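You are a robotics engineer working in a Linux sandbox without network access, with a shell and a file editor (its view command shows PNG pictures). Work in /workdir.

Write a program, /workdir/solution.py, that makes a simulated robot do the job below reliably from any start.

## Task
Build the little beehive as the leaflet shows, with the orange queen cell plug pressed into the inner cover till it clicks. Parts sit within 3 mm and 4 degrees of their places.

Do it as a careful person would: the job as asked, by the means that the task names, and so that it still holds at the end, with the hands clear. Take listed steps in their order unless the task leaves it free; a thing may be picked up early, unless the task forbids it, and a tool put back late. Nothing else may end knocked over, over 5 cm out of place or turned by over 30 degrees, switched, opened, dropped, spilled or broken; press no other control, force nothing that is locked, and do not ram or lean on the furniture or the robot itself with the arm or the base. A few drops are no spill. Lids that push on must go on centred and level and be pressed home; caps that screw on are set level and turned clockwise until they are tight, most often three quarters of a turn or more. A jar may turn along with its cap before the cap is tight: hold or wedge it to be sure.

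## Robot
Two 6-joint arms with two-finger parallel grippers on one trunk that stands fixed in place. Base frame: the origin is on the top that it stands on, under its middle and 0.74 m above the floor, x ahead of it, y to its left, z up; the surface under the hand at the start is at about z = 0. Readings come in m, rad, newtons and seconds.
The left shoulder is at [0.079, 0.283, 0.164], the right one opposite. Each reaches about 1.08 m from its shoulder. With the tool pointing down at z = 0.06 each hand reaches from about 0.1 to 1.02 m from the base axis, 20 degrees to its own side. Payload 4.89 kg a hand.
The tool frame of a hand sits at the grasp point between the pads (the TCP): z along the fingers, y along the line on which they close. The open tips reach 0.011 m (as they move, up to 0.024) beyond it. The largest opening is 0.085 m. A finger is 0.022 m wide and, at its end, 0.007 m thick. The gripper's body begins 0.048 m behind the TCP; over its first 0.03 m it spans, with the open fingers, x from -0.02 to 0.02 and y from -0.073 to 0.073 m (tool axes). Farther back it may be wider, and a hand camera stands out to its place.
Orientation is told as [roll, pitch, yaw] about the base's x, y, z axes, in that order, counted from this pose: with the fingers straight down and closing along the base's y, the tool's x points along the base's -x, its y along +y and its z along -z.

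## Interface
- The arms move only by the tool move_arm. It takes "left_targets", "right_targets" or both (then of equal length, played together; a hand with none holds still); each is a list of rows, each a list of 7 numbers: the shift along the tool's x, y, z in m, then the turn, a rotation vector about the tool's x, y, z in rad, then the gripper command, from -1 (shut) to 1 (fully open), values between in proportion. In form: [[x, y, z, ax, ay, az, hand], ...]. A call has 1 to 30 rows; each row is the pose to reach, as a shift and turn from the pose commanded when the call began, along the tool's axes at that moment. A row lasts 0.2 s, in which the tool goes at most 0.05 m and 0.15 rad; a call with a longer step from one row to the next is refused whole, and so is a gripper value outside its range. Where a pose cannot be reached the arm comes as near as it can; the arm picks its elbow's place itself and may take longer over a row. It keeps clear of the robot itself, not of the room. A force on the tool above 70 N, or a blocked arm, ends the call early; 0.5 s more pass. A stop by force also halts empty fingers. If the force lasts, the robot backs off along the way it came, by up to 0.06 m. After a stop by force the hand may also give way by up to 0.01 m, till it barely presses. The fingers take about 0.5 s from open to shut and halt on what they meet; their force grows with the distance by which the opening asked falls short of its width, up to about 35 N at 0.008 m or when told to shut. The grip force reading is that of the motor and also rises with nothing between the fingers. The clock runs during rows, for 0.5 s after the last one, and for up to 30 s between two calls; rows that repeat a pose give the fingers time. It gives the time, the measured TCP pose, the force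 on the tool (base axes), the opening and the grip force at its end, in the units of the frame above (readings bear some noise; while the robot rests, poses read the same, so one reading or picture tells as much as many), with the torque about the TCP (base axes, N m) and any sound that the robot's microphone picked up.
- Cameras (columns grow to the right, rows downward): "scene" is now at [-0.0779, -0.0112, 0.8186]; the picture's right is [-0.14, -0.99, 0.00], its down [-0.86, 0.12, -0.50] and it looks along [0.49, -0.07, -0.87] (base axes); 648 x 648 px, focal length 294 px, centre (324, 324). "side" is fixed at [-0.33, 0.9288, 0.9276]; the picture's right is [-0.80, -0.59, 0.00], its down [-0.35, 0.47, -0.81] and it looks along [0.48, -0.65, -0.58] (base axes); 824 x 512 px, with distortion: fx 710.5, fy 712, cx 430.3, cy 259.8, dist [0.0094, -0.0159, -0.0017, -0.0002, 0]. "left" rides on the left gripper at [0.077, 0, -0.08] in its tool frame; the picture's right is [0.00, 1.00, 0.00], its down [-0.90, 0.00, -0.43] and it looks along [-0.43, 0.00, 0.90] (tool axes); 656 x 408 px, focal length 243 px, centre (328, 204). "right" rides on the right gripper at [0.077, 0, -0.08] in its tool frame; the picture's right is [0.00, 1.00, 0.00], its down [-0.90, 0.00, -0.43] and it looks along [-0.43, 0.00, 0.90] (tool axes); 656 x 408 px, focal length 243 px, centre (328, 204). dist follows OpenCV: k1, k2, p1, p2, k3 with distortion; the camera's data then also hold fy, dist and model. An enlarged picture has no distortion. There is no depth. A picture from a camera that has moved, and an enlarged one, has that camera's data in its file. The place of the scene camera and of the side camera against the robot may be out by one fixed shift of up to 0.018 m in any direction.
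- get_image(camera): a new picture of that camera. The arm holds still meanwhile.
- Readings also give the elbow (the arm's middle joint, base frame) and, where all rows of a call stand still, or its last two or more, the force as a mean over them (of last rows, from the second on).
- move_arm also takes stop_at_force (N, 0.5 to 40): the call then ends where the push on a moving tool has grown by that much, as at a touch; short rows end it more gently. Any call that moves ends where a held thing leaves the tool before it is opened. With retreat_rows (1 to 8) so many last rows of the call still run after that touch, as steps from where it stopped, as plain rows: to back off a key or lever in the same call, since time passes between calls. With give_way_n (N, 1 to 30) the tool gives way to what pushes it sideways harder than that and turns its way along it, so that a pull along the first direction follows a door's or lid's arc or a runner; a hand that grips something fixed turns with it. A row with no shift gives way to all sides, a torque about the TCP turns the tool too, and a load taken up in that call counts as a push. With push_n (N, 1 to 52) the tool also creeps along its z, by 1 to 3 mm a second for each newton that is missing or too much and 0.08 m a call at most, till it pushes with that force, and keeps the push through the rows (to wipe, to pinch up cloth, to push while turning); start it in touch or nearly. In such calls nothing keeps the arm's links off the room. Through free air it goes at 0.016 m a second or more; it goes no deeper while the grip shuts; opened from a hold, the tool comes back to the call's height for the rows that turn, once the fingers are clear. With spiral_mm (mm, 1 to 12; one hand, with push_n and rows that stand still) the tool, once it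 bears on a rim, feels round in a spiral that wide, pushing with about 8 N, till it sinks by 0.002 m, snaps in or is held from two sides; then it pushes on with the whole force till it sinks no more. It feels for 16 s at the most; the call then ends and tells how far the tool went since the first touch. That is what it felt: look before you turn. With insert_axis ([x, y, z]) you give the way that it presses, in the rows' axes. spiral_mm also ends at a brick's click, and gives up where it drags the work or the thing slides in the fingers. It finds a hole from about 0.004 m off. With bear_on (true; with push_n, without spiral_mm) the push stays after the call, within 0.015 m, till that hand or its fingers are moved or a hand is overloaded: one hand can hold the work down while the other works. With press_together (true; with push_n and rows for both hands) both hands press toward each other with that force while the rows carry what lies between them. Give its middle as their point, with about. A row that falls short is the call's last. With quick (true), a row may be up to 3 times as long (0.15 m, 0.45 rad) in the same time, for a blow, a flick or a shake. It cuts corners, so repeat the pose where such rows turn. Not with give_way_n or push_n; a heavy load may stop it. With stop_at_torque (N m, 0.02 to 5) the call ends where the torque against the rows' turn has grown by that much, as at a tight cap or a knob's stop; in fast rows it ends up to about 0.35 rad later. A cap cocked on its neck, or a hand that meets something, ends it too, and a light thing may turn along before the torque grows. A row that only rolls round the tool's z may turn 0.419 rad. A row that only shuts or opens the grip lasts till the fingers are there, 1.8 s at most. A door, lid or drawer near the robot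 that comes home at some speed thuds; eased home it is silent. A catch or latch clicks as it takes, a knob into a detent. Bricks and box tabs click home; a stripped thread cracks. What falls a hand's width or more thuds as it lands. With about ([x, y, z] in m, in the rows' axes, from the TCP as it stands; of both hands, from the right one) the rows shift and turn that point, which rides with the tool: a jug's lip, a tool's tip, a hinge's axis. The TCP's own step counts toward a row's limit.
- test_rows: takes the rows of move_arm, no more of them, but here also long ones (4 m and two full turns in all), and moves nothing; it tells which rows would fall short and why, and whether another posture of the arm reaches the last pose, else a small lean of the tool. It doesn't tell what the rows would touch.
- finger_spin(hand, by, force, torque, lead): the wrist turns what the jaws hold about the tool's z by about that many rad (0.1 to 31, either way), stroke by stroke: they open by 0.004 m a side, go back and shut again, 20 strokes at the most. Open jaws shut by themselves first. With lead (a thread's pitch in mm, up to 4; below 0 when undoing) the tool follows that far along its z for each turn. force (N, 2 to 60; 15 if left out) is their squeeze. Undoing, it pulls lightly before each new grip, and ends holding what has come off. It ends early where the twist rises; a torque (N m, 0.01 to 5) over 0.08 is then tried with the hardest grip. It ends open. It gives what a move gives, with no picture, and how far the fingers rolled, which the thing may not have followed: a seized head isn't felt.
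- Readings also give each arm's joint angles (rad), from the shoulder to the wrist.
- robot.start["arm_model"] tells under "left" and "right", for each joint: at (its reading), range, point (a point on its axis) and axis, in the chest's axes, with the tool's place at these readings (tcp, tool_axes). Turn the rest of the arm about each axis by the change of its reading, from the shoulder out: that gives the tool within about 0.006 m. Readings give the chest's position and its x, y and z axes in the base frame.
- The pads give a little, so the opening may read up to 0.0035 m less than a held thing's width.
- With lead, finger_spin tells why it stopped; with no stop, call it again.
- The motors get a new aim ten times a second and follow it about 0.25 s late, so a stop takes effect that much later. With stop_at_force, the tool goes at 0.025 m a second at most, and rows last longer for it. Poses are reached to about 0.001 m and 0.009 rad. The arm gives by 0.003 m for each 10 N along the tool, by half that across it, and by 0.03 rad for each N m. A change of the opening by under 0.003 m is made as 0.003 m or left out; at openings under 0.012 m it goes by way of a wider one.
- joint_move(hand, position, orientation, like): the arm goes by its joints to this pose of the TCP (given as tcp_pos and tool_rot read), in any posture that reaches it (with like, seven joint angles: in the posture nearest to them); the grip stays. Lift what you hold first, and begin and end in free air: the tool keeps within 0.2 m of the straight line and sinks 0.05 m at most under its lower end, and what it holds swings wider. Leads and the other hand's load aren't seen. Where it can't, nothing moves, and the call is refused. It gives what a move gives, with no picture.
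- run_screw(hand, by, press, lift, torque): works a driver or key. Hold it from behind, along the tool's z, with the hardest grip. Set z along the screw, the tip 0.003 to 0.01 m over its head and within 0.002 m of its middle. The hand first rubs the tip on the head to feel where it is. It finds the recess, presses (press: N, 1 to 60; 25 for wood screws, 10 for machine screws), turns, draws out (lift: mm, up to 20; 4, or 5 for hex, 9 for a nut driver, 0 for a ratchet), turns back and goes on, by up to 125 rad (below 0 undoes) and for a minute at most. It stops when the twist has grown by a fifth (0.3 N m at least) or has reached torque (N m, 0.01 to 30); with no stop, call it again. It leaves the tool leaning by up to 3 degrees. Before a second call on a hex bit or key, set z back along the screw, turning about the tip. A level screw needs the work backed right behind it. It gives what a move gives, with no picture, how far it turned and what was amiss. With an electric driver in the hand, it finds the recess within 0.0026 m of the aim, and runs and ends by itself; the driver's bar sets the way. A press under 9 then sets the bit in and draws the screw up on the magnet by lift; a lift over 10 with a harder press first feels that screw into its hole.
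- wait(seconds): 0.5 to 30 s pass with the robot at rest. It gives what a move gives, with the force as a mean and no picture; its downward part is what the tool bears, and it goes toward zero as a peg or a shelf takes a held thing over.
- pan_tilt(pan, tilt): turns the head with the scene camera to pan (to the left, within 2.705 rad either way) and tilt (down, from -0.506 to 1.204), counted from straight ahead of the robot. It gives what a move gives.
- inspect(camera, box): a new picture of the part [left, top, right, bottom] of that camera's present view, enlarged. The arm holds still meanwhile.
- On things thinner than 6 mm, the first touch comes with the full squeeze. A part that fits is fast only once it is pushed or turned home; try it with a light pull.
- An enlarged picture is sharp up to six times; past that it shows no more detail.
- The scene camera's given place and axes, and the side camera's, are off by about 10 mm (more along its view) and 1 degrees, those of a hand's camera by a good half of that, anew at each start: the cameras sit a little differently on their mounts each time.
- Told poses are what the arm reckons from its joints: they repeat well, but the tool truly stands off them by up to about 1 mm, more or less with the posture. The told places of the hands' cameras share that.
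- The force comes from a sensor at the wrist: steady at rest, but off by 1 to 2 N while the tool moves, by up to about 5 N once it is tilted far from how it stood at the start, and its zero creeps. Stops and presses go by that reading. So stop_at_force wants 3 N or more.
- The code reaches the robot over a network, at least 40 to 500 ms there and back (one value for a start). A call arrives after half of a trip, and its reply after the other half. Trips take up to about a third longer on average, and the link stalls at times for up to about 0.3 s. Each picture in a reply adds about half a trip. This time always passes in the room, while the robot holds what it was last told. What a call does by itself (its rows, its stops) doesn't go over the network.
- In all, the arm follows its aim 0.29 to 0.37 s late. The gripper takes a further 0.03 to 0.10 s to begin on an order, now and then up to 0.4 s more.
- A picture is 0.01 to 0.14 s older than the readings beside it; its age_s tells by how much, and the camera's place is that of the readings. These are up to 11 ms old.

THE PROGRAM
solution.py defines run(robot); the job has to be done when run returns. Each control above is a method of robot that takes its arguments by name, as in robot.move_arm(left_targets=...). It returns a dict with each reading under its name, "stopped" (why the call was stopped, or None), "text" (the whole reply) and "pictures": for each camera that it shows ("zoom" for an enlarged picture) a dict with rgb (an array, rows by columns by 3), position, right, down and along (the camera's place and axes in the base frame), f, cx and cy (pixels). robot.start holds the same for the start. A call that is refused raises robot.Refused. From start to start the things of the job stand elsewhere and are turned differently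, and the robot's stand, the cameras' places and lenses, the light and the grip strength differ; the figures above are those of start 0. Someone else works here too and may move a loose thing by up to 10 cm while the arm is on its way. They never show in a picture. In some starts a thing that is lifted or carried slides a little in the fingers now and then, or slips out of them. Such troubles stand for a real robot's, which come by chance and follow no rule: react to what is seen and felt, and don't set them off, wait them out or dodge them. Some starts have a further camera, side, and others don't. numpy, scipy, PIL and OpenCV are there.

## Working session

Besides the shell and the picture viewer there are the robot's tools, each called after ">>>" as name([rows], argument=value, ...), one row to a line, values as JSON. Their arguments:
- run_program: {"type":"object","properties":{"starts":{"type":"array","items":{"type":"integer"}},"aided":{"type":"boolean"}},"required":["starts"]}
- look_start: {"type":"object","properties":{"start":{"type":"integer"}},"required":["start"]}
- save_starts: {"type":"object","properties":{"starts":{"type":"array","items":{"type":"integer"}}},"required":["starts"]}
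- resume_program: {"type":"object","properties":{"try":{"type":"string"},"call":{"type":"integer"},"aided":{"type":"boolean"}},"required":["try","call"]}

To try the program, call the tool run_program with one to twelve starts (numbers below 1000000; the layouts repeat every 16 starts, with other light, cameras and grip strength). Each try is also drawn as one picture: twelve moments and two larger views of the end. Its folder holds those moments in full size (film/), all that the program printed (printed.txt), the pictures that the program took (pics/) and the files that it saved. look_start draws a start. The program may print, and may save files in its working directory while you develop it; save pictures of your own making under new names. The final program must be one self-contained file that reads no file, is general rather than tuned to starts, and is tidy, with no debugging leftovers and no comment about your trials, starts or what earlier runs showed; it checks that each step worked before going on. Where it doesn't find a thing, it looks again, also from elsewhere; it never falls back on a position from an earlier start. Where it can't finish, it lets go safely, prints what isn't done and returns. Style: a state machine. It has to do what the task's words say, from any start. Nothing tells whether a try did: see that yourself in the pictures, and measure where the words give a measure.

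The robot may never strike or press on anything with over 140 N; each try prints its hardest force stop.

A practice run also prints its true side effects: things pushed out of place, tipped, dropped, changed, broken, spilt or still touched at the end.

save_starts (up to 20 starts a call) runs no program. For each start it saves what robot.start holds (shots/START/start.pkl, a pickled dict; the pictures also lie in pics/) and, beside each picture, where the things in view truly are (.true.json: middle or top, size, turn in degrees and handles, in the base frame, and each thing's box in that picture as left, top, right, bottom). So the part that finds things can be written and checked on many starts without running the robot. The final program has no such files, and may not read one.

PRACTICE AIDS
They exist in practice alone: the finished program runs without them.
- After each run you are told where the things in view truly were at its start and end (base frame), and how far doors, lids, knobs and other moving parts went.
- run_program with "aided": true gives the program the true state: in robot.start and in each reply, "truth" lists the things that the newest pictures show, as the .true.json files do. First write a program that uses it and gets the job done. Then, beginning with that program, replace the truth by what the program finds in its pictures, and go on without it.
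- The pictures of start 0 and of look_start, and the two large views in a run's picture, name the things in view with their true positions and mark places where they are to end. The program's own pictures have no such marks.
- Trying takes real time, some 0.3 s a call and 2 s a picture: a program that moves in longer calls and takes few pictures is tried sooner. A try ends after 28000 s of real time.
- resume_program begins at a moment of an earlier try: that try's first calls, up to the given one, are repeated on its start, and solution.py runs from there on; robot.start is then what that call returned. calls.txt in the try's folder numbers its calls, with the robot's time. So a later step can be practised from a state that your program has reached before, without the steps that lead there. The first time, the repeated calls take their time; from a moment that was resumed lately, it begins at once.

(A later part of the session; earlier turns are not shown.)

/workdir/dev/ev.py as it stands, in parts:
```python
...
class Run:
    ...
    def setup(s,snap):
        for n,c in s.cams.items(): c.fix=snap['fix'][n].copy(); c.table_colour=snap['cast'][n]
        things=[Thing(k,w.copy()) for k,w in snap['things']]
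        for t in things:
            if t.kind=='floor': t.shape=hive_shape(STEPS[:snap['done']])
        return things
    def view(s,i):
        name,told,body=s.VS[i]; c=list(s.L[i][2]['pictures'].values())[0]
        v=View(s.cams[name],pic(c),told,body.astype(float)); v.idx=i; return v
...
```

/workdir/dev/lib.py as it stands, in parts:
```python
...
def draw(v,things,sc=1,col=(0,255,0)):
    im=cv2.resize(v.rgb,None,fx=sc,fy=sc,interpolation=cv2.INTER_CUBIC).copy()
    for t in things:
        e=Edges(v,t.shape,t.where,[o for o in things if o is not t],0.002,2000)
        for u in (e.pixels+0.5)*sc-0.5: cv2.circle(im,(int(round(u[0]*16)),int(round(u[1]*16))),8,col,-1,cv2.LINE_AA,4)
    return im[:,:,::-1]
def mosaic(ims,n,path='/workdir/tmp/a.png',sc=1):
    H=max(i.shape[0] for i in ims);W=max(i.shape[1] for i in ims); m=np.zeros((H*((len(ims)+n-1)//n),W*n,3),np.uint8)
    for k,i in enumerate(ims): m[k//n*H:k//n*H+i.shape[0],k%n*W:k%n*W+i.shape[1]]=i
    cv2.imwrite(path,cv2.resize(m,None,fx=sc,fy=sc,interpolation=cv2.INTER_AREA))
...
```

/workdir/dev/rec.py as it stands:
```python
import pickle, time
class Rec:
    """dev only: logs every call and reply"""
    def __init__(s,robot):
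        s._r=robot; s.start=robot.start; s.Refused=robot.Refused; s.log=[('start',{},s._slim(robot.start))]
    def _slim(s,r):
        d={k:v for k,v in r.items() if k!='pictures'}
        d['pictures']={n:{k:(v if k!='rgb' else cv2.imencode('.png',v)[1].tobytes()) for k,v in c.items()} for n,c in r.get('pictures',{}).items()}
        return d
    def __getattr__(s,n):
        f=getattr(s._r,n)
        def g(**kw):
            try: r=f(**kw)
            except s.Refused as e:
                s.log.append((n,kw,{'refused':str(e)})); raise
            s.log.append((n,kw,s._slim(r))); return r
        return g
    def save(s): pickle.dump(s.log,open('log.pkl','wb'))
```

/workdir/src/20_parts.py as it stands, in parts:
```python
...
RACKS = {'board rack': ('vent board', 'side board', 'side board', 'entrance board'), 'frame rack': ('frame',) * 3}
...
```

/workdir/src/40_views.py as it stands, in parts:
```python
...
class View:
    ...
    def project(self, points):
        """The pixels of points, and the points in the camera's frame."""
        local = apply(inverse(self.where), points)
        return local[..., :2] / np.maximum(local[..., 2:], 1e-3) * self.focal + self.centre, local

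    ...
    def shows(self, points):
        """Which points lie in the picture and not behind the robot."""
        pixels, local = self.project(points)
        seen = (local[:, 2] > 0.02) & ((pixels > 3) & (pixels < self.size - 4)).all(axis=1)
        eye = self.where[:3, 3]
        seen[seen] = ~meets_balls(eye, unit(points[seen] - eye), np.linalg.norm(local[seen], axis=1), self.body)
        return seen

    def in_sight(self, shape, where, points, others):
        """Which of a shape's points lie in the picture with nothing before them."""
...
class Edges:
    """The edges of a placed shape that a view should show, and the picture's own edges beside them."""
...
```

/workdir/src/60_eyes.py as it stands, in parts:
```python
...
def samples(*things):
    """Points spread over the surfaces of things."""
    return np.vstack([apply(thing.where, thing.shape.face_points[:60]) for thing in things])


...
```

```bash
cd /workdir; export OMP_NUM_THREADS=1; python dev/ev.py runs/015_start141 all 5 5 | grep -v "roof\|leaflet\|cover\|plug\|feeder" | head -50; cat > dev/views.py <<'E'
# views.py run event [n] [scale]: whole views of an event with the believed things drawn in
exec(open('/workdir/dev/ev.py').read().split("if __name__")[0])
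r=Run(sys.argv[1]); e=r.EV[int(sys.argv[2])]; A=r.setup(e['after']); n=int(sys.argv[3]) if len(sys.argv)>3 else 4
ims=[]
for i in e['views'][-n:]:
    v=r.view(i); ims.append(draw(v,[t for t in A],560/v.rgb.shape[1]))
mosaic(ims,min(n,3))
E
```

```text
35 264 frame slr  err [ 0.18  0.29 -0.66 -0.57  0.16] was [ 0.5  0.8 -0.  -0.8  0.4] e0.89 c0.86 s3.27
36 281 hive sslr  [-0.59 -0.09 -0.01  0.32  0.02]
37 281 stock sslr cpu 5.2 9
     frame [ 0.58  0.33 -0.37 -0.67  0.47] e0.72 c0.86 s4.22
38 287 stock sslrlr cpu 6.4 9
     frame [ 0.3   0.62 -0.31 -0.62  0.33] e0.70 c0.84 s4.63
39 296 stock sslrlrlr cpu 7.4 10
     frame [ 0.31  0.56 -0.24 -0.61  0.32] e0.70 c0.84 s5.24
     frame [ 0.28  0.67 -0.13  0.    0.21] e0.82 c0.80 s10.34
40 304 frame slr  err [ 0.23  0.27 -0.92 -0.54  0.27] was [ 0.3  0.6 -0.2 -0.6  0.3] e0.87 c0.90 s3.79
41 314 frame slr  err [ 0.2   0.19  0.03  0.03 -0.26] was [ 0.3  0.7 -0.8  0.4 -0.8] e0.91 c0.83 s3.87
42 314 hive slr  [-0.39  0.05 -0.01  0.33  0.02]
43 320 frame slr  err [ 0.29 -0.12 -0.04 -0.29  0.27] was [ 1.6 -0.6 -0.7 -0.5 -1.7] e0.88 c0.81 s3.81
44 320 hive slr  [-0.44  0.05 -0.01  0.33  0.02]
45 325 frame slr  err [-0.06  0.01  0.07 -0.23  0.38] was [-0.2 -0.1  0.1 -0.3  0.3] e0.90 c0.82 s3.88
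46 325 hive slr  [-0.42  0.04 -0.01  0.33  0.02]
47 331 frame slr  err [-0.29  0.2   0.35 -0.64 -0.01] was [ 1.7  0.   0.4 -0.7 -2.6] e0.88 c0.81 s3.93
48 331 hive slr  [-0.39  0.09 -0.01  0.27  0.02]
49 336 frame slr  err [-0.18 -0.42  0.01 -0.58  0.05] was [-0.2 -0.4 -0.4 -0.6 -0. ] e0.90 c0.82 s3.99
50 336 hive slr  [-0.46  0.09 -0.01  0.28  0.02]
51 342 frame slr  err [-0.02 -0.33  0.13 -0.28 -0.42] was [ 3.1 -0.7 -0.6 -0.1 -4.8] e0.88 c0.81 s4.03
52 342 hive slr  [-0.45  0.08 -0.01  0.27  0.02]
53 347 frame slr  err [ 0.34 -0.07  0.01 -0.11 -0.54] was [ 0.3 -0.2  0.  -0.3 -0.4] e0.89 c0.81 s4.14
54 347 hive slr  [-0.34  0.17 -0.01  0.29  0.02]
55 353 frame slr  err [-0.08 -0.22 -0.3   0.29  0.21] was [ 4.5 -1.2 -1.9  0.4 -6.8] e0.89 c0.79 s3.99
56 353 hive slr  [-0.41  0.15 -0.01  0.32  0.02]
57 358 frame slr  err [ 0.35  0.43  0.22  0.36 -0.12] was [0.  0.5 0.1 0.3 0.2] e0.88 c0.80 s4.16
58 358 hive slr  [-0.46  0.21 -0.01  0.3   0.02]
59 366 frame slr  err [ 0.17 -0.14 -0.03  0.19 -0.4 ] was [0.1 0.  0.6 0.2 0.1] e0.86 c0.82 s4.87
60 372 frame slr  err [ 0.53  1.86 -0.71  2.33 -9.16] was [ 0.1 -0.1 -0.   0.2 -0.4] e0.75 c0.71 s4.17
61 377 frame slr FAILED err [ 0.53  1.86 -0.71  2.33 -9.16] was [ 0.5  1.9 -0.7  2.3 -9.2] e0.73 c0.71 s4.30
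62 385 hive ssl  [-0.32 -0.02 -0.01  0.35  0.02]
63 385 stock ssl cpu 3.9 10
     frame [ 1.32  0.37 -2.38  2.32 -7.65] e0.63 c0.79 s1.63
     frame [ 13.26  -5.25 -38.39   0.    -3.9 ] e0.56 c0.53 s1.53
64 392 frame slr FAILED err [ 1.77  1.76 -0.98  0.   -5.02] was [ 1.8  1.8 -1.   0.  -5. ] e0.62 c0.69 s4.88
65 399 hive ssl  [-0.55 -0.08 -0.01  0.33  0.02]
66 399 stock ssl cpu 4.2 10
     frame [ 1.7   0.53 -1.77  2.03 -7.44] e0.63 c0.81 s1.65
     frame [-1.21 -0.31  1.94  0.    0.52] e0.81 c0.73 s4.38
67 406 frame slr FAILED err [  1.53   1.89   3.01   2.07 -13.  ] was [  1.5   1.9   3.    2.1 -13. ] e0.52 c0.68 s5.11
68 413 hive ssl  [-0.66  0.04 -0.01  0.29  0.02]
69 413 stock ssl cpu 0.6 10
     frame [ 3.95  0.72  1.47  1.86 -7.99] e0.45 c0.80 s1.64
     frame [ 0.04 -0.09  0.44  0.    0.36] e0.83 c0.71 s4.35
70 421 frame slr FAILED err [-0.68 -4.86  2.33  0.   -0.17] was [-0.7 -4.9  2.3  0.  -0.2] e0.35 c0.60 s4.91
71 429 hive ssl  [-0.93  0.01 -0.01  0.3   0.02]
72 429 stock ssl cpu 0.7 10
     frame [ 2.26  0.22  4.67  1.98 -6.99] e0.43 c0.76 s1.64
     frame [ 0.02 -0.06  0.22  0.    0.35] e0.82 c0.70 s4.12
```

```bash
cd /workdir; export OMP_NUM_THREADS=1; cat > tmp/q7.py <<'E'
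exec(open('/workdir/dev/ev.py').read().split("if __name__")[0])
ims=[]
for s,kind in((141,'frame'),(146,'feeder'),(147,'vent board'),(149,'plug')):
    r=Run(f'runs/015_start{s}'); ev=[e for e in r.EV if e['name']=='_take_stock']; e=r.EV[39] if s==141 else ev[-1]
    A=r.setup(e['after']); t=[t for t in A if t.kind==kind][-1]
    V=[r.view(i) for i in e['views']]; V=sorted(V,key=lambda v:-(v.in_sight(t.shape,t.where,t.shape.face_points[:300],[o for o in A if o is not t]).mean()+0.2*v.shows(samples(t)).mean()))[:2]
    for v in V:
        px,loc=v.project(t.middle); size=370; h=0.16*v.focal/loc[2]; sc=size/(2*h); M=np.array([[sc,0,-(px[0]-h)*sc],[0,sc,-(px[1]-h)*sc]])
        im=cv2.warpAffine(v.rgb,M,(size,size),flags=cv2.INTER_CUBIC)
        for o in A:
            if o is t or o.kind in RACKS:
                E=Edges(v,o.shape,o.where,[x for x in A if x is not o],0.002,3000)
                for u in E.pixels@M[:,:2].T+M[:,2]: cv2.circle(im,(int(round(u[0]*16)),int(round(u[1]*16))),10,(0,255,0),-1,cv2.LINE_AA,4)
        ims.append(im[:,:,::-1])
mosaic(ims,4)
E
python tmp/q7.py; cat dev/why.py
```

```text
# why.py layout step : slack of each grip
import sys
exec(open('/workdir/dev/fake.py').read().split("if __name__")[0])
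class Stop(Exception): pass
def state_at(n,k):
    got={}
    def edit(job,rng):
        pick=job.planner.pick
        def p(things,arms,seats,pref):
            if job.done==k: got['job']=job; raise Stop
            return pick(things,arms,seats,pref)
        job.planner.pick=p
    try: fake_run(n,edit)
    except Stop: pass
    return got['job']
def parts(job,arm,tools,opening,skip=()):
    R=job.room; j=joints_for(arm.hand,tools)
    if not np.isfinite(j).all(): return 'noik'
    base,upper,fore,wrist,flange,gripper=solid_balls(arm.hand,j,opening)
    d=dict(upper=R.gaps(upper,skip).min()-.002,fore=R.gaps(np.concatenate([fore,wrist,flange],1),skip).min()-.008,hand=R.gaps(gripper,skip).min(),table=(gripper[...,2]-gripper[...,3]).min(),
       reach=wrist_reach(j).min()-.06,selfb=gap_between(np.concatenate([flange,gripper],1),base).min()-.002,selfu=gap_between(np.concatenate([flange,gripper],1),upper).min()-.002,
       mast=gap_between(np.concatenate([upper,fore,wrist,flange,gripper],1),MAST).min()-.008,wall=R._wall_gap(np.concatenate([fore,wrist,flange,gripper],1)).min())
    s=' '.join(f'{k}{v*1e3:.0f}' for k,v in d.items() if v<0.002)
    if SIDES[arm.hand]*tools[0][1,3]<0 and not job.planner._can_make_way(arm.other,whole_arm(arm.hand,j[[0,-1]],opening)): s+=' noway'
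    return s+' el%.2f'%j[:,2].max()
if __name__=='__main__':
    job=state_at(int(sys.argv[1]),int(sys.argv[2])); most=float(sys.argv[3])
    for t in job.room.things:
        if t.kind!=job.step.kind: continue
        if t.kind=='plug': t.where=squared_up(t.where)
        print(t.kind,t.middle,yaw_of(t.where)/DEG,t.where[:3,2])
        for arm in job.arms.values():
            for g in GRIPS[t.kind]:
                tool=t.where@g.tool
                if g.flaw>most or tool[2,2]>-0.3: continue
                a=parts(job,arm,way_in(tool),g.opening)
                if a=='noik': continue
                print(arm.hand[0],'f%.1f'%g.flaw,(g.tool[:3,3]*1e3).round(),tool[:3,2],'pick',a,'| %.1f'%job.planner.picking(arm,t,g),'place %.1f'%job.planner.placing(arm,t,g,job.seats)[0])
```

View /workdir/tmp/a.png

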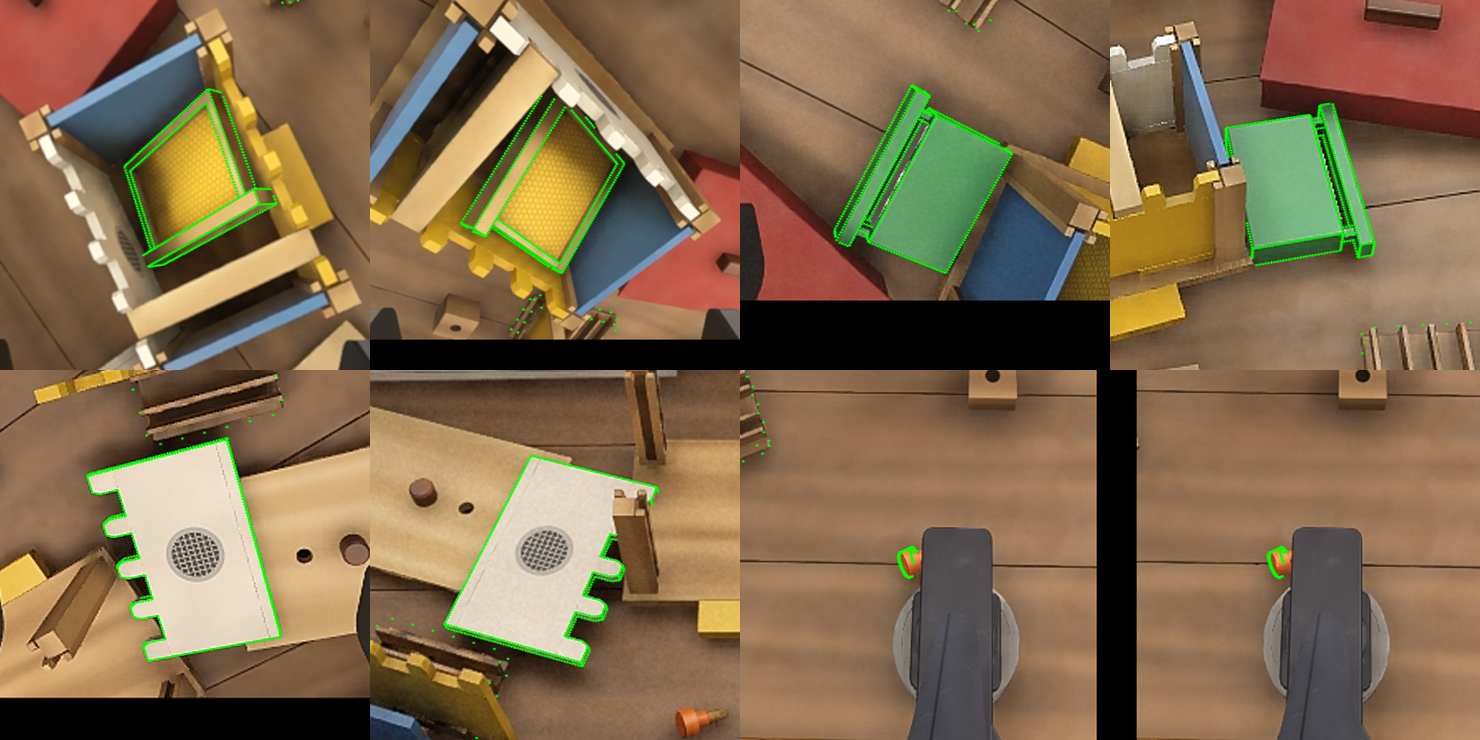

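```bash
cd /workdir; wc -l src/*; cat build.sh; cat src/10_geometry* src/20_parts*
```

```text
   223 src/10_geometry.py
   150 src/20_parts.py
   133 src/30_body.py
   199 src/40_views.py
   242 src/45_search.py
   138 src/50_room.py
   148 src/55_arms.py
   106 src/60_eyes.py
   216 src/65_survey.py
   227 src/70_grips.py
   333 src/80_job.py
  2115 total
#!/bin/bash
# build.sh [dev [hook.py]] : joins src/* into solution.py
cd /workdir
if [ "$1" = dev ]; then cat src/*.py dev/rec.py $2 dev/trace.py | sed "s/^        print(f'In place.*/        pass/" > solution.py; else cat src/*.py > solution.py; fi
python -m py_compile solution.py && wc -l solution.py
import collections
import functools
import itertools
import math

import cv2
import numpy as np
from scipy.optimize import least_squares
from scipy.sparse.csgraph import dijkstra
from scipy.spatial import ConvexHull
from scipy.spatial.transform import Rotation

MM = 0.001
DEG = math.pi / 180
UP = np.array([0.0, 0.0, 1.0])


# ---------------------------------------------------------------- rigid poses (4 x 4 matrices)

def pose(position=(0, 0, 0), rotation=None):
    matrix = np.eye(4)
    matrix[:3, 3] = position
    if rotation is not None:
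        matrix[:3, :3] = rotation
    return matrix


def shift(x=0.0, y=0.0, z=0.0):
    return pose((x, y, z))


def turn(x=0.0, y=0.0, z=0.0):
    """The pose that turns by the rotation vector (x, y, z)."""
    return pose(rotation=Rotation.from_rotvec([x, y, z]).as_matrix())


def turns(axis, angles):
    """A batch of poses that turn about one coordinate axis."""
    i, j = (axis + 1) % 3, (axis + 2) % 3
    matrices = np.tile(np.eye(4), (len(angles), 1, 1))
    matrices[:, i, i] = matrices[:, j, j] = np.cos(angles)
    matrices[:, j, i] = np.sin(angles)
    matrices[:, i, j] = -np.sin(angles)
    return matrices


def inverse(matrix):
    return pose(-matrix[:3, :3].T @ matrix[:3, 3], matrix[:3, :3].T)


def apply(matrix, points):
    return np.asarray(points) @ matrix[:3, :3].T + matrix[:3, 3]


def twist(matrix):
    """Shift and rotation vector of a pose, as six numbers."""
    return np.r_[matrix[:3, 3], Rotation.from_matrix(matrix[:3, :3]).as_rotvec()]


def between(start, end, stride, swing=0.13):
    """Poses in even steps on the straight way from one pose to another, without the first."""
    six = twist(inverse(start) @ end)
    count = max(1, math.ceil(np.linalg.norm(six[:3]) / stride), math.ceil(np.linalg.norm(six[3:]) / swing))
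    return start @ from_twist(np.arange(1, count + 1)[:, None] / count * six)


def from_twist(six):
    """The pose for six such numbers, or a batch of poses for rows of them."""
    six = np.asarray(six, float)
    matrix = np.broadcast_to(np.eye(4), six.shape[:-1] + (4, 4)).copy()
    matrix[..., :3, :3], matrix[..., :3, 3] = Rotation.from_rotvec(six[..., 3:]).as_matrix(), six[..., :3]
    return matrix


def apart(first, second):
    """Distance and angle between two poses."""
    six = twist(inverse(first) @ second)
    return float(np.linalg.norm(six[:3])), float(np.linalg.norm(six[3:]))


def yaw_of(matrix):
    return math.atan2(matrix[1, 0], matrix[0, 0])


def wrap(angle):
    return (angle + math.pi) % (2 * math.pi) - math.pi


def unit(vectors):
    vectors = np.asarray(vectors, float)
    return vectors / np.maximum(np.linalg.norm(vectors, axis=-1, keepdims=True), 1e-12)


# ---------------------------------------------------------------- shapes made of convex pieces

def box_distance(points, low, high):
    """How far points lie outside a box along the axes (negative inside)."""
    beyond = np.maximum(low - points, points - high)
    return np.linalg.norm(np.maximum(beyond, 0), axis=-1) + np.minimum(beyond.max(axis=-1), 0)


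class Piece:
    """A convex solid of one colour, given by its corners in mm."""

    def __init__(self, colour, corners):
        self.colour = colour
        self.corners = np.unique(np.round(np.asarray(corners, float), 4), axis=0) * MM
        self.hull = ConvexHull(self.corners)
        self.planes = np.unique(np.round(self.hull.equations, 6), axis=0)
        self.low, self.high = self.corners.min(axis=0), self.corners.max(axis=0)

    def placed(self, where):
        return Piece(self.colour, apply(where, self.corners) / MM)

    def creases(self):
        """Each edge as its two ends and the normals of the two faces that meet there."""
        hull = self.hull
        for i, (triangle, neighbours) in enumerate(zip(hull.simplices, hull.neighbors)):
            for k, j in enumerate(neighbours):
                if j > i and hull.equations[i, :3] @ hull.equations[j, :3] < 0.9999:
                    start, end = self.corners[np.delete(triangle, k)]
                    yield start, end, hull.equations[i, :3], hull.equations[j, :3]

    def depth(self, points):
        """How far points lie outside the piece (negative inside); a lower bound near corners."""
        return (points @ self.planes[:, :3].T + self.planes[:, 3]).max(axis=-1)

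    def hides(self, eye, points, margin):
        at_eye = self.planes[:, :3] @ eye + self.planes[:, 3] - margin
        at_point = points @ self.planes[:, :3].T + self.planes[:, 3] - margin
        with np.errstate(divide='ignore', invalid='ignore'):
            crossing = at_eye / (at_eye - at_point)
        missed = ((at_eye > 0) & (at_point > 0)).any(axis=1)
        enter = np.where((at_eye > 0) & (at_point <= 0), crossing, 0).max(axis=1)
        leave = np.where((at_eye <= 0) & (at_point > 0), crossing, 1).min(axis=1)
        return ~missed & (enter < leave)


def block(colour, xs, ys, zs, bevel_x=(0, 0), bevel_y=(0, 0), bevel_z=0):
    """A box whose upper edges may be bevelled."""
    corners = list(itertools.product(xs, ys, (zs[0], zs[1] - bevel_z)))
    top_xs = (xs[0] + np.sign(xs[1] - xs[0]) * bevel_x[0], xs[1] - np.sign(xs[1] - xs[0]) * bevel_x[1])
    top_ys = (ys[0] + np.sign(ys[1] - ys[0]) * bevel_y[0], ys[1] - np.sign(ys[1] - ys[0]) * bevel_y[1])
    return Piece(colour, corners + list(itertools.product(top_xs, top_ys, zs[1:])))


def round_piece(colour, profile, x=0.0):
    """An upright solid of revolution from (radius, height) pairs."""
    angles = np.arange(32) * math.pi / 16
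    return Piece(colour, [(x + r * math.cos(a), r * math.sin(a), z) for r, z in profile for a in angles])


class Shape:
    """A rigid thing: its pieces, points along its edges and points on its faces."""

    def __init__(self, pieces, spacing=2.5):
        self.pieces = pieces
        self.corners = np.vstack([piece.corners for piece in pieces])
        self.low, self.high = self.corners.min(axis=0), self.corners.max(axis=0)
        self.lows, self.highs = np.array([(piece.low, piece.high) for piece in pieces]).transpose(1, 0, 2)
        self.slanted = np.array([piece.hull.volume < 0.97 * np.prod(piece.high - piece.low) for piece in pieces])
        self.middle = (self.low + self.high) / 2
        self.box = block(None, *np.c_[self.low, self.high] / MM)
        self.radius = float(np.linalg.norm(self.high - self.middle))
        self._sample_edges(spacing * MM)
        self._sample_faces(2 * spacing * MM)

    def depth(self, points):
        return np.min([piece.depth(points) for piece in self.pieces], axis=0)

    def gaps(self, points, radii, near):
        """How far balls stay from the shape; a lower bound for those that are not near it."""
        gaps = box_distance(points, self.low, self.high) - radii
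        close = gaps < near
        if close.any():
            points, radii = points[close], radii[close]
            each = box_distance(points, self.lows[:, None], self.highs[:, None]) - radii
            for k in np.flatnonzero(self.slanted & (each.min(axis=1) < near)):
                each[k] = np.maximum(each[k], self.pieces[k].depth(points) - radii)
            gaps[close] = each.min(axis=0)
        return gaps

    def _sample_edges(self, spacing):
        rows = []
        for piece in self.pieces:
            for start, end, first, second in piece.creases():
                length = np.linalg.norm(end - start)
                count = max(1, round(length / spacing))
                for part in (np.arange(count) + 0.5) / count:
                    rows.append(np.r_[start + part * (end - start), (end - start) / length, first, second, length / count])
        rows = np.array(rows)
        points, first, second = rows[:, :3], rows[:, 6:9], rows[:, 9:12]
        bare = ((self.depth(points + 0.2 * MM * first - 0.1 * MM * second) > 0)
                & (self.depth(points + 0.2 * MM * second - 0.1 * MM * first) > 0))
        rows = np.random.default_rng(0).permutation(rows[bare])
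        self.edge_points, self.edge_tangents, self.edge_lengths = rows[:, :3], rows[:, 3:6], rows[:, 12]
        self.edge_normals = rows[:, 6:12].reshape(-1, 2, 3)
        self.edge_sharp = np.einsum('ij,ij->i', rows[:, 6:9], rows[:, 9:12]) < 0.8

    def _sample_faces(self, spacing):
        random = np.random.default_rng(0)
        self.face_area = spacing ** 2
        points, normals, colours = [], [], []
        for piece in self.pieces:
            triangles = piece.corners[piece.hull.simplices]
            areas = np.linalg.norm(np.cross(triangles[:, 1] - triangles[:, 0],
                                            triangles[:, 2] - triangles[:, 0]), axis=1) / 2
            count = math.ceil(areas.sum() / self.face_area)
            chosen = np.searchsorted(np.cumsum(areas), (np.arange(count) + 0.5) / count * areas.sum())
            points.append(np.einsum('ij,ijk->ik', random.dirichlet(np.ones(3), count), triangles[chosen]))
            normals.append(piece.hull.equations[chosen, :3])
            colours += [piece.colour] * count
        points, normals = np.vstack(points), np.vstack(normals)
        bare = random.permutation(np.flatnonzero(self.depth(points + 0.2 * MM * normals) > 0))
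        self.face_points, self.face_normals = points[bare], normals[bare]
        self.face_colours = np.array(colours)[bare]

    def hides(self, eye, points, margin):
        """Which points the shape, grown by the margin, hides from the eye; all in the shape's frame."""
        hidden = self.box.hides(eye, points, margin)
        if hidden.any():
            hidden[hidden] = np.any([piece.hides(eye, points[hidden], margin) for piece in self.pieces], axis=0)
        return hidden


# ---------------------------------------------------------------- the kit, in mm
# The hive's frame: origin under the middle of the floor, x to the right and y to the back for
# someone who faces the landing board. Each part's origin lies under its middle.

TABLE, PINE, WHITE, YELLOW, BLUE, GREEN, RED, ORANGE, OTHER_COLOUR = range(9)
FLOOR_TOP, POST_TOP = 14, 136
BOARD_HEIGHT, NOTCH_FLOOR = 122, 100
NOTCHES = (-60, -20, 20, 60)
FRAME_HEIGHT, BAR_BOTTOM = 100, 88
COVER_TOP, KNOB_TOP, HOLE_X = 12, 28, -40
ROOF_TOP, HANDLE_TOP = 47, 67
PLUG_NECK, PLUG_TOP = 30, 42


def floor_shape():
    pieces = [block(PINE, (-115, 115), (-85, 85), (0, FLOOR_TOP)), block(YELLOW, (-50, 50), (-115, -85), (0, 10))]
    for sx, sy in itertools.product((-1, 1), repeat=2):
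        for xs, ys, bevel_x, bevel_y in (((91, 109), (61, 79), (2, 0), (2, 0)),
                                         ((85, 91), (71.8, 79), (0, 0), (2, 0)),
                                         ((101.8, 109), (55, 61), (2, 0), (0, 0)),
                                         ((85, 92.2), (55, 62.2), (0, 2), (0, 2))):
            pieces.append(block(PINE, np.multiply(xs, sx), np.multiply(ys, sy), (FLOOR_TOP, POST_TOP), bevel_x, bevel_y, 5))
    return Shape(pieces)


def toothed_board_shape(colour, entrance):
    pieces = [block(colour, (-90, 90), (-4, 4), (10 * entrance, NOTCH_FLOOR))]
    pieces += [block(colour, (21 * side, 90 * side), (-4, 4), (0, 10)) for side in (-1, 1) if entrance]
    limits = [-90] + [x + side * 12 for x in NOTCHES for side in (-1, 1)] + [90]
    for left, right in zip(limits[::2], limits[1::2]):
        bevels = (3 * (left > -90), 3 * (right < 90))
        pieces.append(block(colour, (left, right), (-4, 4), (NOTCH_FLOOR, BOARD_HEIGHT), bevels, bevel_z=6))
    return Shape(pieces)


def frame_shape():
    return Shape([block(PINE, (-11, 11), (-71, 71), (BAR_BOTTOM, FRAME_HEIGHT)),
                  block(PINE, (-8, 8), (-60.5, 60.5), (0, 8)),
                  block(YELLOW, (-4, 4), (-54.5, 54.5), (8, BAR_BOTTOM))]
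                 + [block(PINE, (-8, 8), (54.5 * side, 60.5 * side), (8, BAR_BOTTOM)) for side in (-1, 1)])


def feeder_shape():
    return Shape([block(GREEN, (-11, 11), (-71, 71), (BAR_BOTTOM, FRAME_HEIGHT)),
                  block(GREEN, (-15, 15), (-60, 60), (0, 76))]
                 + [block(GREEN, (-6, 6), (50 * side, 57 * side), (76, BAR_BOTTOM)) for side in (-1, 1)])


def cover_shape():
    return Shape([block(PINE, (-83.5, 83.5), (-61.5, 61.5), (0, 6)),
                  block(PINE, (-109, 109), (-79, 79), (6, COVER_TOP)),
                  round_piece(OTHER_COLOUR, ((11, COVER_TOP), (11, KNOB_TOP - 2), (9, KNOB_TOP))),
                  round_piece(OTHER_COLOUR, ((6.5, COVER_TOP), (6.5, COVER_TOP + 0.25)), HOLE_X)])


def roof_shape():
    pieces = [block(RED, (-113, 113), (-83, 83), (40, ROOF_TOP)), block(OTHER_COLOUR, (-34.5, 34.5), (-7.5, 7.5), (ROOF_TOP, HANDLE_TOP))]
    for side in (-1, 1):
        pieces.append(block(RED, (-118, 118), (83 * side, 88 * side), (0, ROOF_TOP), (-3, -3), (0, -2.5), ROOF_TOP))
        pieces.append(block(RED, (113 * side, 118 * side), (-83, 83), (0, ROOF_TOP), (0, -3), (0, 0), ROOF_TOP))
    return Shape(pieces)


def plug_shape():
    return Shape([round_piece(ORANGE, ((11, PLUG_NECK), (11, PLUG_TOP - 1), (10, PLUG_TOP))),
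                  round_piece(ORANGE, ((5.5, 18), (6, 19), (6, PLUG_NECK))),
                  round_piece(OTHER_COLOUR, ((1.5, 0), (4.2, 4), (4.2, 18)))], spacing=1.0)


def leaflet_shape():
    return Shape([Piece(WHITE, [(x, y + back, z) for x in (-210, 210) for y, z in ((-96, 0), (56, 263)) for back in (0, 3)]),
                  Piece(OTHER_COLOUR, [(x, y, z) for x in (-205, 205) for y, z in ((-92, 0), (96, 0), (20, 193))])], spacing=6)


SHAPES = {
    'floor': floor_shape(),
    'vent board': toothed_board_shape(WHITE, entrance=False),
    'side board': Shape([block(BLUE, (-59.5, 59.5), (-4, 4), (0, BOARD_HEIGHT))]),
    'entrance board': toothed_board_shape(YELLOW, entrance=True),
    'frame': frame_shape(),
    'feeder': feeder_shape(),
    'cover': cover_shape(),
    'plug': plug_shape(),
    'roof': roof_shape(),
    'leaflet': leaflet_shape(),
    'board rack': Shape([block(OTHER_COLOUR, (-55, 55), (-86, 86), (0, 26))], spacing=20),
    'frame rack': Shape([block(OTHER_COLOUR, (-66, 66), (-45, 45), (0, 22))], spacing=20),
}
# For each kind: the colour that gives it away, and the height at which it stands when upright.
MARKS = {'floor': (PINE, 0), 'vent board': (WHITE, 8), 'side board': (BLUE, 8), 'entrance board': (YELLOW, 8),
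         'frame': (PINE, 8), 'feeder': (GREEN, 0), 'cover': (PINE, 0), 'plug': (ORANGE, 0), 'roof': (RED, 0),
         'leaflet': (WHITE, 0)}
ALWAYS_LEVEL = ('floor', 'leaflet')
RACKS = {'board rack': ('vent board', 'side board', 'side board', 'entrance board'), 'frame rack': ('frame',) * 3}
SLOT_PITCH = {'board rack': np.array([0, 0.044, 0]), 'frame rack': np.array([0.046, 0, 0])}


class Thing:
    """A thing of some kind and where it is believed to be."""

    def __init__(self, kind, where, shape=None):
        self.kind, self.where, self.shape = kind, where, shape or SHAPES[kind]

    def at(self, where):
        return Thing(self.kind, where, self.shape)

    @property
    def middle(self):
        return apply(self.where, self.shape.middle)

    @property
    def corners(self):
        return apply(self.where, self.shape.box.corners)

    @property
    def bottom(self):
        return apply(self.where, self.shape.corners)[:, 2].min()


class Step:
    """A step of the leaflet: a part, its place in the hive, and the turns about its upright that look the same."""

    def __init__(self, name, kind, x, y, z, yaw=0, symmetry=2):
        self.name, self.kind, self.seat = name, kind, shift(x * MM, y * MM, z * MM) @ turn(z=yaw * DEG)
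        self.variants = self.seat @ turns(2, np.arange(symmetry) * 2 * math.pi / symmetry)


FRAME_SEAT, COVER_SEAT, ROOF_SEAT = FLOOR_TOP + NOTCH_FLOOR - BAR_BOTTOM, POST_TOP - 6, 120
STEPS = (
    Step('white vent board', 'vent board', 0, 67, FLOOR_TOP),
    Step('left blue side board', 'side board', -97, 0, FLOOR_TOP, yaw=90),
    Step('right blue side board', 'side board', 97, 0, FLOOR_TOP, yaw=90),
    Step('yellow entrance board', 'entrance board', 0, -67, FLOOR_TOP),
    Step('first wax frame', 'frame', NOTCHES[0], 0, FRAME_SEAT),
    Step('second wax frame', 'frame', NOTCHES[1], 0, FRAME_SEAT),
    Step('third wax frame', 'frame', NOTCHES[2], 0, FRAME_SEAT),
    Step('fondant feeder', 'feeder', NOTCHES[3], 0, FRAME_SEAT),
    Step('inner cover', 'cover', 0, 0, COVER_SEAT, symmetry=1),
    Step('queen cell plug', 'plug', HOLE_X, 0, COVER_SEAT + COVER_TOP - PLUG_NECK, symmetry=24),
    Step('roof', 'roof', 0, 0, ROOF_SEAT),
)


def hive_shape(steps):
    """The floor with the parts of these steps in their places, without those that the cover hides."""
    covered = any(step.kind == 'cover' for step in steps)
    return Shape(SHAPES['floor'].pieces + [piece.placed(step.seat) for step in steps for piece in SHAPES[step.kind].pieces
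                                           if not (covered and step.kind in ('frame', 'feeder'))])
```

```bash
cd /workdir; cat src/80_job*
```

```text
# ---------------------------------------------------------------- the job, as a state machine

MOST_SETBACKS, MOST_STATES_PER_STEP = 7, 90


class Job:
    """Each state is a method that gives the next state. A setback leads to `recover`."""

    def __init__(self, robot):
        self.robot, self.random, self.room = robot, np.random.default_rng(0), Room()
        readings = dict(robot.start)
        self.arms = {hand: Arm(robot, hand, readings, self.room, self.random) for hand in SIDES}
        for hand, arm in self.arms.items():
            arm.other = self.arms[OTHER[hand]]
        self.eyes = Eyes(robot, self.arms, self.room, self.random)
        self.surveyor = Surveyor(self.eyes, self.arms, self.room, self.random)
        self.planner = Planner(self.room, self.random)
        self.done = self.setbacks = self.states = self.jams = self.presses = 0
        self.plan = self.seat = self.picked_at = None
        self.oriented = False

    def run(self):
        state = self.get_bearings
        while state:
            self.states += 1
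            try:
                state = state()
            except (Setback, self.robot.Refused) as setback:
                print(f'Setback: {setback}')
                self.setbacks += 1
                state = self.recover
            if state and (self.setbacks > MOST_SETBACKS or self.states > MOST_STATES_PER_STEP):
                state = self.give_up()

    @property
    def step(self):
        return STEPS[self.done]

    @property
    def hive(self):
        return self.surveyor.hive

    @property
    def seats(self):
        return self.hive.where @ self.step.variants

    @property
    def holder(self):
        return next((arm for arm in self.arms.values() if arm.load), None)

    # ---- states

    def get_bearings(self):
        views = self.surveyor.get_bearings()
        self.oriented = True
        self.surveyor.survey([step.kind for step in STEPS], views)
        return self.choose

    def choose(self):
        """Ticks off a part that sits in its place, or decides how to take the next one."""
        if self.done == len(STEPS):
            return self.finish
        things = [thing for thing in self.room.things if thing.kind == self.step.kind]
        for thing in things:
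            aside, above, angle = self._misfit(thing)
            if thing.kind == 'plug' and aside < 0.008 and above < 0.022 and angle < 20 * DEG:
                self.plan = Plan(0, None, thing, None)
                return self._tick_off(thing) if self.presses > 1 and above < 0.003 else self.press
            if math.hypot(aside, above) < 0.0027 and angle < 3.5 * DEG:
                return self._tick_off(thing)
        if not things:
            raise Setback(f'the {self.step.name} is not to be seen')
        if self.step.kind == 'plug':
            things[0].where = squared_up(things[0].where)
        self.plan = self.planner.pick(things, self.arms.values(), self.seats, lambda thing: -20 * self._on_hive(thing))
        if self.plan is None:
            raise Setback(f'no hand can take the {self.step.name} as it lies')
        return self.reach

    def reach(self):
        """Brings the open hand before the part and makes sure that the part is still there."""
        _, arm, thing, grip = self.plan
        way = way_in(thing.where @ grip.tool)
        if not arm.other.load:
            self._post_watcher(arm, thing, grip, self.planner.placing(arm, thing, grip, self.seats)[1], way)
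        self._go(arm, way[0], grip.opening)
        before = thing.at(thing.where)
        views = self.eyes.views_of(samples(thing), 0.035)
        if arm.other.load:
            self.surveyor.measure_hold(arm.other, views)
        else:
            self.surveyor.measure(thing, views, *freedom(thing.kind, 0.006))
        if thing.kind == 'plug' and not arm.other.load:
            thing.where = squared_up(thing.where)
        if np.linalg.norm(thing.corners - before.corners, axis=1).max() > 0.008 or self.planner.picking(arm, thing, grip) > self.plan.cost + 21:
            return self.take_over if arm.other.load else self.choose
        return self.grasp

    def grasp(self):
        _, arm, thing, grip = self.plan
        way = way_in(thing.where @ grip.tool)
        arm.line(way[0])
        arm.line(way[1], 0.012)
        if arm.line(way[-1], 0.004, stop_at_force=TOUCH):
            if apart(arm.tool, way[-1])[0] > 0.004:
                self._back_out(arm, way[-1], f'the fingers met something on their way to the {self.step.name}')
            arm.line(arm.tool @ shift(z=-0.001))
        held_at = grip.tool @ shift(z=(inverse(way[-1]) @ arm.tool)[2, 3])
        arm.set_opening(0)
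        if not -0.0045 < arm.width - grip.width < 0.003:
            arm.set_opening(max(grip.opening, min(WIDEST, arm.width + 0.008)))
            self._back_out(arm, way[-1], f'the fingers did not close on the {self.step.name}')
        arm.load, arm.hold, arm.grip = thing, inverse(held_at), grip._replace(tool=held_at)
        if arm.other.load:
            self._let_go(arm.other)
            return self.carry
        self.picked_at = thing.where
        return self.lift

    def lift(self):
        """Lifts the part straight up, over the tops of the others if the arm has the room."""
        arm = self.holder
        tools = np.array([shift(z=rise) @ arm.tool for rise in np.arange(0.01, max(0.03, HOVER - arm.load.bottom), 0.01)])
        joints = joints_for(arm.hand, tools)
        possible = np.isfinite(joints[:, 0])
        possible[possible] = (self.room.slack(arm.hand, joints[possible], arm.width, None, [arm.load], arm.other.balls) > (0, 0, 0, 0.01)).all(axis=1)
        possible[:4] = True
        tools = tools[:np.argmin([*possible, False])]
        arm.follow([*tools[:3], *tools[3:][::-2][::-1]])
        return self.carry

    def carry(self):
        """Takes the part over its place, with the other hand's camera watching."""
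        arm = self.holder
        self.seat = self.planner.placing(arm, arm.load, arm.grip, self.seats)[1]
        if self.seat is None:
            return self.offer
        self._post_watcher(arm, arm.load, arm.grip, self.seat)
        self._go(arm, way_down(arm.load.kind, self.seat, arm.grip.tool)[0])
        return self.align

    def offer(self):
        """Holds the part out to the other hand, since this grip cannot seat it."""
        arm = self.holder
        joints = self.planner.meeting(arm, self.seats)
        if joints is None:
            raise Setback(f'the {self.step.name} cannot change hands')
        arm.other.rest()
        self._go(arm, links(arm.hand, joints)[-1][0])
        self.eyes.go_and_see(arm.other, samples(arm.load), askance(arm.load.middle, arm.tool[:3, 1]))
        self.surveyor.measure_hold(arm, self.eyes.views_of(samples(arm.load), 0.05))
        return self.take_over

    def take_over(self):
        arm = self.holder
        self.plan = self.planner.pick([arm.load], [arm.other], self.seats, lambda thing: 0)
        return self.reach if self.plan else self.offer

    def align(self):
        """Measures the part against the hive and corrects, till little is left to correct."""
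        arm = self.holder
        self._measure_load(arm)
        self.seat = self._nearest_seat(arm.load)
        hover = way_down(arm.load.kind, self.seat, arm.grip.tool)[0]
        distance, angle = apart(arm.tool, hover)
        if angle > 60 * DEG or self.planner.seating(arm, arm.load, arm.grip, self.seat) == math.inf:
            return self.carry
        arm.line(hover, 0.02)
        return self.align if distance > 0.02 or angle > 7 * DEG else self.lower

    def lower(self):
        """Lowers the part by feel; one that stops short is lifted and aligned again."""
        arm, plug = self.holder, self.step.kind == 'plug'
        goal = way_down(arm.load.kind, self.seat, arm.grip.tool)[3]
        if self.jams:
            goal = shift(*self.random.normal(size=2) * 0.0004 * min(self.jams, 3)) @ goal
        heights = [arm.tool[2, 3] - goal[2, 3]]
        while heights[-1] > (0.001 if plug else -0.006):
            bottom = heights[-1] + self.seat[2, 3]
            heights.append(heights[-1] - (0.0025 if 0.125 < bottom < 0.15 or heights[-1] < 0.03 else 0.005))
        arm.follow([shift(z=height) @ goal for height in heights[1:]], stop_at_force=TOUCH + 2 * min(self.jams, 3))
        if arm.tool[2, 3] - goal[2, 3] > (0.008 if plug else 0.003):
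            self._measure_load(arm)
            if self._misfit(arm.load)[1] > {'plug': PLUG_PROUD + 0.008, 'cover': 0.003}.get(self.step.kind, 0.003 + 0.005 * (self.jams > 0)):
                self.jams += 1
                arm.line(shift(z=HOVER - arm.load.bottom) @ arm.tool, 0.01)
                return self.align
        return self.release

    def release(self):
        arm = self.holder
        self.plan, self.presses = Plan(0, arm, arm.load, arm.grip), 0
        self._let_go(arm)
        return self.check

    def press(self):
        """Presses the plug with the tips of the shut fingers till it clicks."""
        plug, options = self.plan.thing, []
        flush = self.hive.where @ self.step.seat @ shift(z=PLUG_TOP * MM)
        for arm, yaw, lean in itertools.product(self.arms.values(), np.arange(12) * math.pi / 6, (0, 10, 20)):
            tool = flush @ turn(z=yaw) @ turn(y=lean * DEG) @ FINGERS_DOWN @ shift(z=-tip_of(0))
            joints = joints_for(arm.hand, tool)[0]
            if np.isfinite(joints).all():
                options.append((lean / 5 + np.linalg.norm((joints - arm.joints) * JOINT_LEVER), arm, tool))
        choice = cheapest(options, lambda arm, tool: self.planner.tightness(arm, [shift(z=0.05) @ tool, tool], 0, skip=[plug]))
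        if choice is None:
            raise Setback('no hand can press the plug')
        _, arm, tool = choice
        self._go(arm, shift(z=0.05) @ tool, 0)
        arm.line(shift(z=self._misfit(plug)[1] + 0.008) @ tool, 0.01)
        for force in (22, 36):
            arm.line(shift(z=-0.018) @ tool, 0.002, stop_at_force=force)
            clicked = arm.heard_click
            arm.line(shift(z=0.006) @ arm.tool)
            if clicked:
                break
        self.presses += 1
        following = self._tick_off(plug) if clicked else self.check
        arm.line(shift(z=0.07) @ tool)
        arm.set_opening(WIDEST)
        return following

    def check(self):
        """Measures the part that has just been let go."""
        thing = self.plan.thing
        views = self.eyes.views_of(samples(thing, self.hive))
        self.surveyor.locate_hive(views)
        self.surveyor.measure(thing, views, *freedom(thing.kind, 0.006), self._nearest_seat(thing))
        return self.choose

    def recover(self):
        """Looks at everything again and goes on from what is found."""
        if not self.oriented:
            return self.get_bearings
        if self.done == len(STEPS):
            return self.finish
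        self.surveyor.survey([step.kind for step in STEPS[self.done:]])
        return self.carry if self.holder else self.choose

    def finish(self):
        if not rest_both(self.arms):
            raise Setback('the hands cannot get clear')
        print('The hive is built.')

    def give_up(self):
        """Puts down what is held, takes the hands clear and tells what is left."""
        for action in (self._put_back, functools.partial(rest_both, self.arms)):
            try:
                action()
            except (Setback, self.robot.Refused) as setback:
                print(f'Setback: {setback}')
        print('Not done:', ', '.join(step.name for step in STEPS[self.done:]) or 'taking the hands clear')

    # ---- helpers of the states

    def _nearest_seat(self, thing):
        return min(self.seats, key=lambda seat: apart(seat, thing.where)[1])

    def _misfit(self, thing):
        """How far a thing is beside and above the present step's place, and how far it is turned from it."""
        seat = self._nearest_seat(thing)
        offset = thing.middle - apply(seat, thing.shape.middle)
        angle = math.acos(min(1.0, thing.where[2, 2])) if thing.kind == 'plug' else apart(seat, thing.where)[1]
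        return math.hypot(*offset[:2]), offset[2], angle

    def _on_hive(self, thing):
        return self.hive.shape.box.depth(apply(inverse(self.hive.where), thing.middle * (1, 1, 0) + (0, 0, 0.05))) < 0

    def _tick_off(self, thing):
        print(f'In place: {self.step.name}')
        self.room.things.remove(thing)
        self.done += 1
        self.hive.shape = hive_shape(STEPS[:self.done])
        self.setbacks = self.states = self.jams = 0
        self.planner.mishaps.clear()
        return self.choose

    def _go(self, arm, tool, opening=None):
        """Travels to a tool pose. If need be the other arm makes way, and this one draws back first to let it."""
        joints = joints_for(arm.hand, tool)[0]
        if np.isfinite(joints).all():
            if arm.travel(joints, opening):
                return
            for retreat in (False, True):
                if retreat:
                    arm.rest()
                if (arm.other.load or arm.other.make_way(joints)) and arm.travel(joints, opening):
                    return
        self.planner.mishaps += [(arm, tool)] * 3
        raise Setback(f'the {arm.hand} arm finds no way')

    def _post_watcher(self, arm, thing, grip, seat, way=()):
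        """Takes the other hand out of this one's way, to where it sees the part over the hive from the side."""
        down = way_down(thing.kind, seat, grip.tool)[::3] if seat is not None else []
        joints = joints_for(arm.hand, [*down, *way[::3]])
        clear_of = whole_arm(arm.hand, joints[np.isfinite(joints[:, 0])], grip.opening)
        if seat is None:
            self.eyes.go_and_see(arm.other, samples(thing), likeness([]), clear_of=clear_of)
            return
        hovering = thing.at(down[0] @ inverse(grip.tool))
        self.eyes.go_and_see(arm.other, samples(hovering, self.hive), askance(hovering.middle, down[0][:3, 1]), (0.3, 0.42),
                             np.vstack([clear_of, surface_balls(thing.shape, hovering.where)]), whole_arm(arm.hand, joints[0], grip.width))

    def _measure_load(self, arm):
        views = self.eyes.views_of(samples(arm.load, self.hive))
        self.surveyor.measure_hold(arm, views)
        self.surveyor.locate_hive(views)
        arm.grip = arm.grip._replace(tool=inverse(arm.hold))

    def _back_out(self, arm, tool, reason):
        self.planner.mishaps.append((arm, tool))
        arm.line(tool @ shift(z=-APPROACH), 0.012)
        raise Setback(reason)

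    def _let_go(self, arm):
        arm.load = None
        arm.set_opening(arm.grip.release)
        arm.line(arm.tool @ shift(z=-APPROACH), 0.012)

    def _put_back(self):
        arm = self.holder
        if arm:
            joints = joints_for(arm.hand, shift(z=0.06) @ self.picked_at @ arm.grip.tool)[0]
            if np.isfinite(joints).all():
                arm.travel(joints)
            arm.line(shift(z=-arm.load.bottom - 0.005) @ arm.tool, 0.004, stop_at_force=TOUCH)
            self._let_go(arm)


def run(robot):
    Job(robot).run()
```

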